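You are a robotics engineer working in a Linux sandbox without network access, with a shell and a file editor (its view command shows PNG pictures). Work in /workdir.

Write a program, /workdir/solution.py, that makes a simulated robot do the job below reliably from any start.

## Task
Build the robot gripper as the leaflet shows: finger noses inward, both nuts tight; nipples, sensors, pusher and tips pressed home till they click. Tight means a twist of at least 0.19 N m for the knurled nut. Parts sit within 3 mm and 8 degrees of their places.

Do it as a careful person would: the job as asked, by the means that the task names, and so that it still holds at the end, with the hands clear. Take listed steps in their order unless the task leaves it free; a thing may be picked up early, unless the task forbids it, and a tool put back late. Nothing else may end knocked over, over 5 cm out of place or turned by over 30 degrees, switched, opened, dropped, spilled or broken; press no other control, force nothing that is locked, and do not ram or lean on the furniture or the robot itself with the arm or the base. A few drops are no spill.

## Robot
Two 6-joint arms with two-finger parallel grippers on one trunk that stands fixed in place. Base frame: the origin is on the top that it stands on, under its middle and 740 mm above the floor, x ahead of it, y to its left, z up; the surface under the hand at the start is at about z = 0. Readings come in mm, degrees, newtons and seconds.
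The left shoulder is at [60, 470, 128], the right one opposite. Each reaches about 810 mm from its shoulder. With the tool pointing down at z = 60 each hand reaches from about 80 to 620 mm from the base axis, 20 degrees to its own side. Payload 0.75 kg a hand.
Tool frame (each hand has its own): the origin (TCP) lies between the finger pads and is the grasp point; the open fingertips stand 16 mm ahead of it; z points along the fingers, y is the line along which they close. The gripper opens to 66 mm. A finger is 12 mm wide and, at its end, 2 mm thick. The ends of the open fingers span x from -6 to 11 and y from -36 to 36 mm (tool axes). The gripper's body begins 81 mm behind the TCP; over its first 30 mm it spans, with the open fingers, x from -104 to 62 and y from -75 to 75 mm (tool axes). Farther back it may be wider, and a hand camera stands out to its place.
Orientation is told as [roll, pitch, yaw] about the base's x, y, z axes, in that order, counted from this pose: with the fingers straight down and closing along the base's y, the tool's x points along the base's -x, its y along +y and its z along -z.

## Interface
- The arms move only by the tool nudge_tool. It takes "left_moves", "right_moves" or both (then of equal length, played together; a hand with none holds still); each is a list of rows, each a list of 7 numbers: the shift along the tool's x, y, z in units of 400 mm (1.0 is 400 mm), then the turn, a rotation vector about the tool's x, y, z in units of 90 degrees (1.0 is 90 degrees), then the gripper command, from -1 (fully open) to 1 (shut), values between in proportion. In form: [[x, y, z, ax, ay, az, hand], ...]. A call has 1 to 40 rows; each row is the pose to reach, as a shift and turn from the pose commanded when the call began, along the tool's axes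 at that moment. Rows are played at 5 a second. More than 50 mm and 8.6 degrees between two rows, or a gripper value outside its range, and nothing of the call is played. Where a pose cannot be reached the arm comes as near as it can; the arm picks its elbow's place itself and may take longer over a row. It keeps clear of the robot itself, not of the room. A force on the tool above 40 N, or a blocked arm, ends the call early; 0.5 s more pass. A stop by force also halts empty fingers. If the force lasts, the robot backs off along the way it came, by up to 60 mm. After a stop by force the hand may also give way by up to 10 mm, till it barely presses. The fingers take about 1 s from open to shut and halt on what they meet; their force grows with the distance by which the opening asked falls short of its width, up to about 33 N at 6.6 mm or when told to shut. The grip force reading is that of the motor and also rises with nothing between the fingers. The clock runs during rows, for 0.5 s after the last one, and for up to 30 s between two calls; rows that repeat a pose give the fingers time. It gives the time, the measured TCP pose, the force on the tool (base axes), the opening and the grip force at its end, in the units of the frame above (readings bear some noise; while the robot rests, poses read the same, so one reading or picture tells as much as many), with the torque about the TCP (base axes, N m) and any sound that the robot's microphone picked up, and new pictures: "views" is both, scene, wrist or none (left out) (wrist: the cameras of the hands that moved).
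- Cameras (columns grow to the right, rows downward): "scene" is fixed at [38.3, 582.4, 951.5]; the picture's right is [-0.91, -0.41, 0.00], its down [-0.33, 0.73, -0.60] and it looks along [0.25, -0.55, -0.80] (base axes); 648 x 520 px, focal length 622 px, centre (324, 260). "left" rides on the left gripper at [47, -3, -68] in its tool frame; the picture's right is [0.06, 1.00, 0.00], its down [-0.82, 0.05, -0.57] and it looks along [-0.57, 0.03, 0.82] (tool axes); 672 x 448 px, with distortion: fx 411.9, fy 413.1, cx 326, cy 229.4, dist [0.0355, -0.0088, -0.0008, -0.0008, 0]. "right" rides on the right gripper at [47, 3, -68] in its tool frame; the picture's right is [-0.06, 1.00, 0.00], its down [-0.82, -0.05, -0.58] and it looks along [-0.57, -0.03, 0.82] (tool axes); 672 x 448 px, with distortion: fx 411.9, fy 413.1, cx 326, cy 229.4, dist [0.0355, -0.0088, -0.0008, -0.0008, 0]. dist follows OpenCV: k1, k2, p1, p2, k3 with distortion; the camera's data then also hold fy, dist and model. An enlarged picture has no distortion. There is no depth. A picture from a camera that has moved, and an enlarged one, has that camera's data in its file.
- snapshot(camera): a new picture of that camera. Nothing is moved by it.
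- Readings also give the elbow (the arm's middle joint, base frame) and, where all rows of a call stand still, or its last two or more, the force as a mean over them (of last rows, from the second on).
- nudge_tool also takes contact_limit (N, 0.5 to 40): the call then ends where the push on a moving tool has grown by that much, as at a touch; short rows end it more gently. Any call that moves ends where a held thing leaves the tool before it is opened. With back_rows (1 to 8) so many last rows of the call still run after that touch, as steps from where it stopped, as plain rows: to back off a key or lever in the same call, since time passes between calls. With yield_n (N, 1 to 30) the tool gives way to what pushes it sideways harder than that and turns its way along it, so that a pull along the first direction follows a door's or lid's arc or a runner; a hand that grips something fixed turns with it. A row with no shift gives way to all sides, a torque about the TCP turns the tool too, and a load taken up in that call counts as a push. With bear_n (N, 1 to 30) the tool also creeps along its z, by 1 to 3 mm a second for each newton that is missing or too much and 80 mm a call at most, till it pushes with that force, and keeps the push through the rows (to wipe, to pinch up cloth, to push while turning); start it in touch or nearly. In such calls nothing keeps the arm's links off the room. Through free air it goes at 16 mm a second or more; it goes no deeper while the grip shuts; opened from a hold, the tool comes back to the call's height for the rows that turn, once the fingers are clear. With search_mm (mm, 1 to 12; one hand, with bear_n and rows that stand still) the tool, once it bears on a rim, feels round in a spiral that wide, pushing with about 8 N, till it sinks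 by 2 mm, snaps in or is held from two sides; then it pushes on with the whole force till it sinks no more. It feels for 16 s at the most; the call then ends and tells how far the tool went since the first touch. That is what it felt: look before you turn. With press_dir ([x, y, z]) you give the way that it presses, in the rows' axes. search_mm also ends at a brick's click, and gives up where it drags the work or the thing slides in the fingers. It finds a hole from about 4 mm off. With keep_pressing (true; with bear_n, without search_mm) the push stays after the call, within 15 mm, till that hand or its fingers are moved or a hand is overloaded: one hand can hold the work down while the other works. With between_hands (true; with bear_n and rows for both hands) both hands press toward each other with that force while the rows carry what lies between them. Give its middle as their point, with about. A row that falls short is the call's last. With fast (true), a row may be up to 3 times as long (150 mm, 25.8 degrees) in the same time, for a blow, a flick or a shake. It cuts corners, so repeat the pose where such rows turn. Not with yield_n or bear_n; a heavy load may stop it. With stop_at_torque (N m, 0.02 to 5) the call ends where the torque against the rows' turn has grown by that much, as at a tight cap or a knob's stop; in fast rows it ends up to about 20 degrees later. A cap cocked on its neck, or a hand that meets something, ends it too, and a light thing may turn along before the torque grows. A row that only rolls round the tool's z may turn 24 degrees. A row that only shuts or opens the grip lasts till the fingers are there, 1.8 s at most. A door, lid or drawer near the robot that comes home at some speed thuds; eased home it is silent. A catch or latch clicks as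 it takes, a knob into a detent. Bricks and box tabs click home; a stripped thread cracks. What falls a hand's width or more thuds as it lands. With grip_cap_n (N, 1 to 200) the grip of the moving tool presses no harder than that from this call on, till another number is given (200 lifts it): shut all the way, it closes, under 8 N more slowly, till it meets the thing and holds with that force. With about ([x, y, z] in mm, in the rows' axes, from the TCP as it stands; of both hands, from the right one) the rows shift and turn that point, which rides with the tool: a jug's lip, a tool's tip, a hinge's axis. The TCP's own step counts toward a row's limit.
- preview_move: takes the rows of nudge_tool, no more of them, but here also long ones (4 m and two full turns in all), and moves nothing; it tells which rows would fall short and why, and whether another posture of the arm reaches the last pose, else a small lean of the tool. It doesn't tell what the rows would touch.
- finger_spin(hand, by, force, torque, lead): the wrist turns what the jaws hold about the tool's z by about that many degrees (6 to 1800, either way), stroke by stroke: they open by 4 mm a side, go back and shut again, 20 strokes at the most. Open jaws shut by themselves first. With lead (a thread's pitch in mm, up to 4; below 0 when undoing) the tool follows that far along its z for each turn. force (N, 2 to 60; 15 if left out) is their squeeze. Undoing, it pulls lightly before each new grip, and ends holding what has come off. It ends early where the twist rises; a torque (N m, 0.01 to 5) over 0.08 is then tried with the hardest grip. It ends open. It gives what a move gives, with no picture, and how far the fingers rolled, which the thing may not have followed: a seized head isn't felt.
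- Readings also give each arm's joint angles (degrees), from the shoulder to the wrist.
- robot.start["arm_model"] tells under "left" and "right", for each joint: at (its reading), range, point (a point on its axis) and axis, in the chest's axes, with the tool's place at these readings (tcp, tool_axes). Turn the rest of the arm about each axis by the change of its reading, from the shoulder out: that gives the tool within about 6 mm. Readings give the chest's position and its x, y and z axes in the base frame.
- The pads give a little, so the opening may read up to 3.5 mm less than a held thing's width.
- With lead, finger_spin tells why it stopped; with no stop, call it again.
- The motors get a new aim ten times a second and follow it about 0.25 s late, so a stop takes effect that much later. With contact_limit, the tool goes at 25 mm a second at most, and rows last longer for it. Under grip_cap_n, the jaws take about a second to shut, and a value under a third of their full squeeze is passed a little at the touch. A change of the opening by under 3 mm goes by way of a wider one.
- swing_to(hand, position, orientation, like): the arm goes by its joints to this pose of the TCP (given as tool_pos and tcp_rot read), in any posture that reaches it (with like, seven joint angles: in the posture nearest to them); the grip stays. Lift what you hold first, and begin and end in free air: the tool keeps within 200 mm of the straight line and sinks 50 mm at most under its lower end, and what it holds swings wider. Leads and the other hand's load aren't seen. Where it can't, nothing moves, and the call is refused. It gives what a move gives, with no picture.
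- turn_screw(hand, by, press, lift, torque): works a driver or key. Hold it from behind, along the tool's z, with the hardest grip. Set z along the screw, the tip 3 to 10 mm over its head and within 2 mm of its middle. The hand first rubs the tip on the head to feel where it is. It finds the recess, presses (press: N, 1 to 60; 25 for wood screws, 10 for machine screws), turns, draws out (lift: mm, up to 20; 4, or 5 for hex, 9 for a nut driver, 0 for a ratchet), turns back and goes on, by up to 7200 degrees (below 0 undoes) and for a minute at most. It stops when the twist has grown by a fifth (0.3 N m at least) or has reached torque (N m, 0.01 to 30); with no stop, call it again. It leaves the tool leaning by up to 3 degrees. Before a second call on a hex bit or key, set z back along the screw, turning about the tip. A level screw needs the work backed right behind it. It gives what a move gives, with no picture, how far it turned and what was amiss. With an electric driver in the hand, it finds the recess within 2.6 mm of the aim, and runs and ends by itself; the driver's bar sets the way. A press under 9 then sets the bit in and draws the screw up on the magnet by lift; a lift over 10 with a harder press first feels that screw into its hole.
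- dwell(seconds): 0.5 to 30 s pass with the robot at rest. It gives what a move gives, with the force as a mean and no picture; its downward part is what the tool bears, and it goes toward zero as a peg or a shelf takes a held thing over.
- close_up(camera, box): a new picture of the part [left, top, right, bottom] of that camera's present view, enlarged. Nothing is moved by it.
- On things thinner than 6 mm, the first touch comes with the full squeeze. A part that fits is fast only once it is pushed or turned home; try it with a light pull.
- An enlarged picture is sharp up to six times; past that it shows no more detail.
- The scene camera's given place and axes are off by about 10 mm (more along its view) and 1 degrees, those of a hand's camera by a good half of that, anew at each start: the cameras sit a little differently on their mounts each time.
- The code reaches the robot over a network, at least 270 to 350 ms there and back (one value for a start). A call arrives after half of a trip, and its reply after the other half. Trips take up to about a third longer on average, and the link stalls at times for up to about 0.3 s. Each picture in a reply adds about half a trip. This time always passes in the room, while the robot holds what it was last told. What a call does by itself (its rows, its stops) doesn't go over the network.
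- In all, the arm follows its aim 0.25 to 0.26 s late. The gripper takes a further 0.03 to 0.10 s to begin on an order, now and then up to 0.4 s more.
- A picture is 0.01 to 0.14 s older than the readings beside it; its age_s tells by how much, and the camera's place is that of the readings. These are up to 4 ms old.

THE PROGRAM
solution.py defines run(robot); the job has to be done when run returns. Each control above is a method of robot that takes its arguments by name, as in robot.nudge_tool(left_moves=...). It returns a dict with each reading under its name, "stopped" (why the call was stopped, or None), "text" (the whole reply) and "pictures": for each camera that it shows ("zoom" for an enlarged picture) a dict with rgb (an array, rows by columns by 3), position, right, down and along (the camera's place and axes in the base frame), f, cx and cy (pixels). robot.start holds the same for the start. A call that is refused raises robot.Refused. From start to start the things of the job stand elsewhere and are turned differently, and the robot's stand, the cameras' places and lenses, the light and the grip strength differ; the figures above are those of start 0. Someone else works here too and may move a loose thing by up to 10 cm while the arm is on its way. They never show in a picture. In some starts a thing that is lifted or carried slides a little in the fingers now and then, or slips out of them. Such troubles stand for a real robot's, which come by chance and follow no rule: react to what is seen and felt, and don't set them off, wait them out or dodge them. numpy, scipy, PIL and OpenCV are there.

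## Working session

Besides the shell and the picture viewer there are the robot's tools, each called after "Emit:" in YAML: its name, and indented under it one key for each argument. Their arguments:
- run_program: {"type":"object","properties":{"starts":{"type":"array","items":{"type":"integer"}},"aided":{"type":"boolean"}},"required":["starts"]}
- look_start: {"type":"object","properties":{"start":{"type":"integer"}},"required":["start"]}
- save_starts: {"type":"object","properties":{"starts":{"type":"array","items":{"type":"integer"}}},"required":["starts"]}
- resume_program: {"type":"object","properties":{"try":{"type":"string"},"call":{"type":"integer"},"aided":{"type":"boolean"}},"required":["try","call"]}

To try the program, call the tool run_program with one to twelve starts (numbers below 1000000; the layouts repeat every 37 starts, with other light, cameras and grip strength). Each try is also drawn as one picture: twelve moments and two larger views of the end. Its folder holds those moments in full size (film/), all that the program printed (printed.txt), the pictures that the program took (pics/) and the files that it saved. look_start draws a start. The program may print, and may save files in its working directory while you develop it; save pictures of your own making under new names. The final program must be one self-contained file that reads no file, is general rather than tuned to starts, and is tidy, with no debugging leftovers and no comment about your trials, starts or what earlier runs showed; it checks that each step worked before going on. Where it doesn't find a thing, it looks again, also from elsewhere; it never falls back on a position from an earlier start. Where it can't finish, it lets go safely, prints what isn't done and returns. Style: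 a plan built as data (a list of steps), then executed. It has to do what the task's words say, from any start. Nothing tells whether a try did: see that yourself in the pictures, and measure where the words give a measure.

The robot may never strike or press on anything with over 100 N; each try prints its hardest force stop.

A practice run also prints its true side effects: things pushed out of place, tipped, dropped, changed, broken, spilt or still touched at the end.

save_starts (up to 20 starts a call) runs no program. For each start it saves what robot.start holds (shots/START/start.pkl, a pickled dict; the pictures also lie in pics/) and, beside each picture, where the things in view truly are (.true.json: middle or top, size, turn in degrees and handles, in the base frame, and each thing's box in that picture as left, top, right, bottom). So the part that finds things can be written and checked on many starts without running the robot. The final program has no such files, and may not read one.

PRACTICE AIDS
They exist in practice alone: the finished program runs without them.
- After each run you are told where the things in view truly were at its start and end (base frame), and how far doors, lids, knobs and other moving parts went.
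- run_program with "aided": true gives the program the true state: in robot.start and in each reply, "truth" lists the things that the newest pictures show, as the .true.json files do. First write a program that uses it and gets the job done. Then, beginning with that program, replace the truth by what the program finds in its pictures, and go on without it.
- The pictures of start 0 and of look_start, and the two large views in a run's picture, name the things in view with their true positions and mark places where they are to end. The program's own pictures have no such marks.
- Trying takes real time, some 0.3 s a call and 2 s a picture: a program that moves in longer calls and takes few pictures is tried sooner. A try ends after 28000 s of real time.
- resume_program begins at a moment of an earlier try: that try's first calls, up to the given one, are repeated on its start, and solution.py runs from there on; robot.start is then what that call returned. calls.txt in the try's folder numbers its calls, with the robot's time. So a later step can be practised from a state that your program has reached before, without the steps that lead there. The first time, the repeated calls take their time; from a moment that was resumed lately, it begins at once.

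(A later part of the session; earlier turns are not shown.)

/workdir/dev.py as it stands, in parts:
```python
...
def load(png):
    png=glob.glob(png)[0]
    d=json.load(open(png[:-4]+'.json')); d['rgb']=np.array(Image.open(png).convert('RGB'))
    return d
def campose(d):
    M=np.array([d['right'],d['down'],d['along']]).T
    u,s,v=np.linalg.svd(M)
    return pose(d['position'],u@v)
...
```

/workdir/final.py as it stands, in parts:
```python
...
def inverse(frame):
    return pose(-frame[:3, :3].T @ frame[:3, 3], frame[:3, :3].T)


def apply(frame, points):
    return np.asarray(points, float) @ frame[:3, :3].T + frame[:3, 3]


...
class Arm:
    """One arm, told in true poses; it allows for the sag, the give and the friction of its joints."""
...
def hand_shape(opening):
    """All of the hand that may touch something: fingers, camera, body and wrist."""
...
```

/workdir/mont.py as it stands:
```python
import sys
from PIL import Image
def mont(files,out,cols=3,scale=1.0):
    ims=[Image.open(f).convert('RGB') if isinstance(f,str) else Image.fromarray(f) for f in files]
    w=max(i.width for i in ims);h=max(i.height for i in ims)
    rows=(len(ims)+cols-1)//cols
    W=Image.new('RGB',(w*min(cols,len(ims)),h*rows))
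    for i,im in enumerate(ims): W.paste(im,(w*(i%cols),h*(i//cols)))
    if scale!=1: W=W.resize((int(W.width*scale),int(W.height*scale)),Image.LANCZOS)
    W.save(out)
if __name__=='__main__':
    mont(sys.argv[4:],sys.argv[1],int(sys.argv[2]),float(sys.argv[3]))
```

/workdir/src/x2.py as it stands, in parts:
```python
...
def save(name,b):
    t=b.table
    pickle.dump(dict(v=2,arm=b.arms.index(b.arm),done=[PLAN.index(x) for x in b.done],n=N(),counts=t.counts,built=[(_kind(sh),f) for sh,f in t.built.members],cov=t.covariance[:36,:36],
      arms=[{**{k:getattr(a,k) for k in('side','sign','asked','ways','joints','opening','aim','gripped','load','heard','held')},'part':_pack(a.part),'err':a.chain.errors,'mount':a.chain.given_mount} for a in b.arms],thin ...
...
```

View /tmp/a.png

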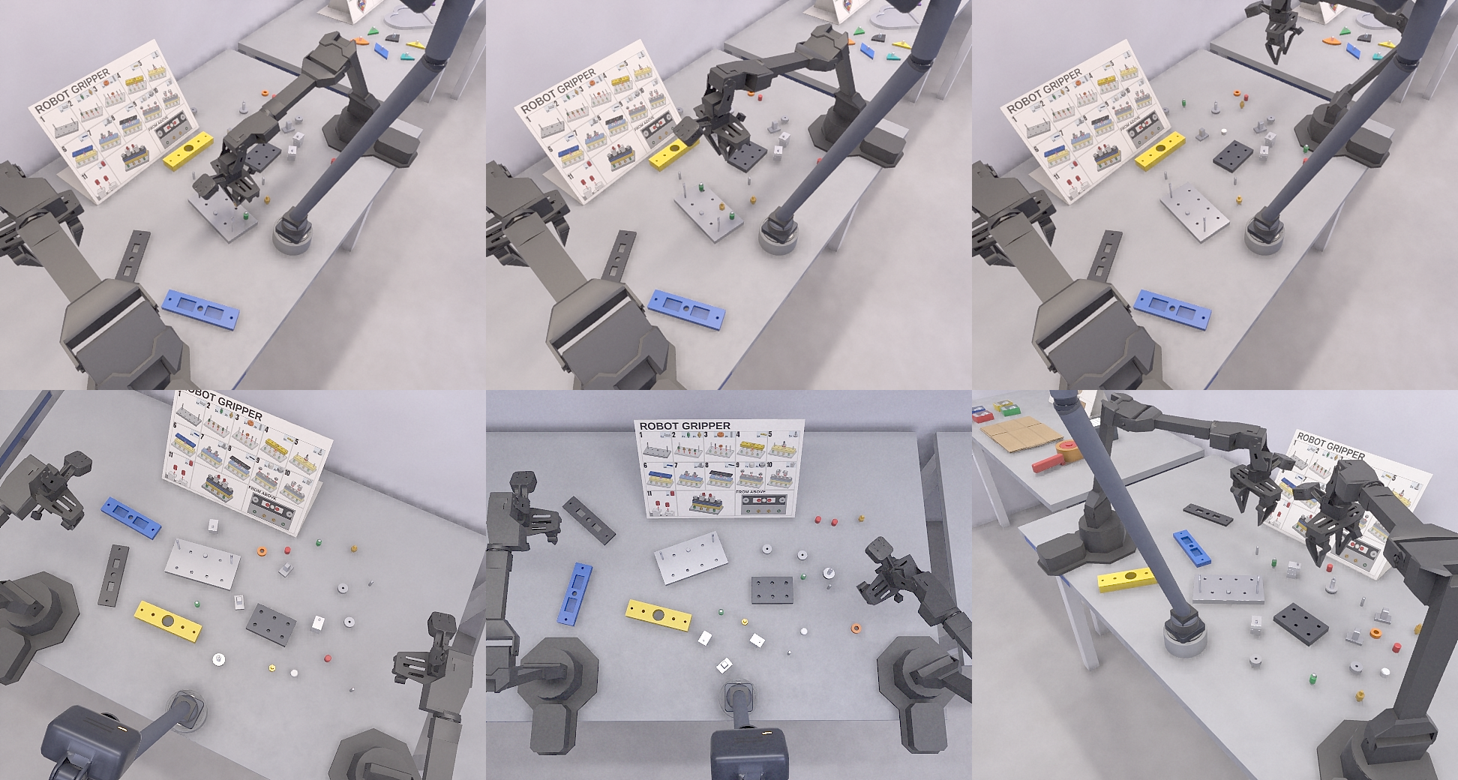

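```bash
cd /workdir && ls runs/007_start5/pics | tail -8; cat > q.py <<'E'
from dev import *
d=load('runs/007_start5/pics/085_scene.png');C=campose(d)
s=pickle.load(open('shots/5/start.pkl','rb'))
class R: start=s
ims=[]
for side in ('left','right'):
    f=sorted(glob.glob(f'runs/007_start5/pics/*_{side}.png'))[-1]
    a=Arm(R,side); T=campose(load(f))@inverse(a.chain.mount)
    P=lambda p:(lambda q:q[:,:2]/q[:,2:]*d['f']+(d['cx'],d['cy']))(apply(inverse(C)@T,p))
    c=P(np.array([[0,0,-50.]]))[0].astype(int);k=6
    im=cv2.resize(np.uint8(255*(d['rgb'][c[1]-60:c[1]+60,c[0]-60:c[0]+60]/255)**0.5),None,fx=k,fy=k,interpolation=cv2.INTER_CUBIC)
    for so in hand_shape(66).solids[:4]:
        cv2.polylines(im,[cv2.convexHull(np.int32((P(so)-c+60)*k))],True,(255,0,0),1)
    ims.append(im)
Image.fromarray(np.hstack(ims)).save('/tmp/a.png')
E
python3 q.py
```

```text
000_scene.json
000_scene.png
085_scene.json
085_scene.png
086_zoom.json
086_zoom.png
087_zoom.json
087_zoom.png
```

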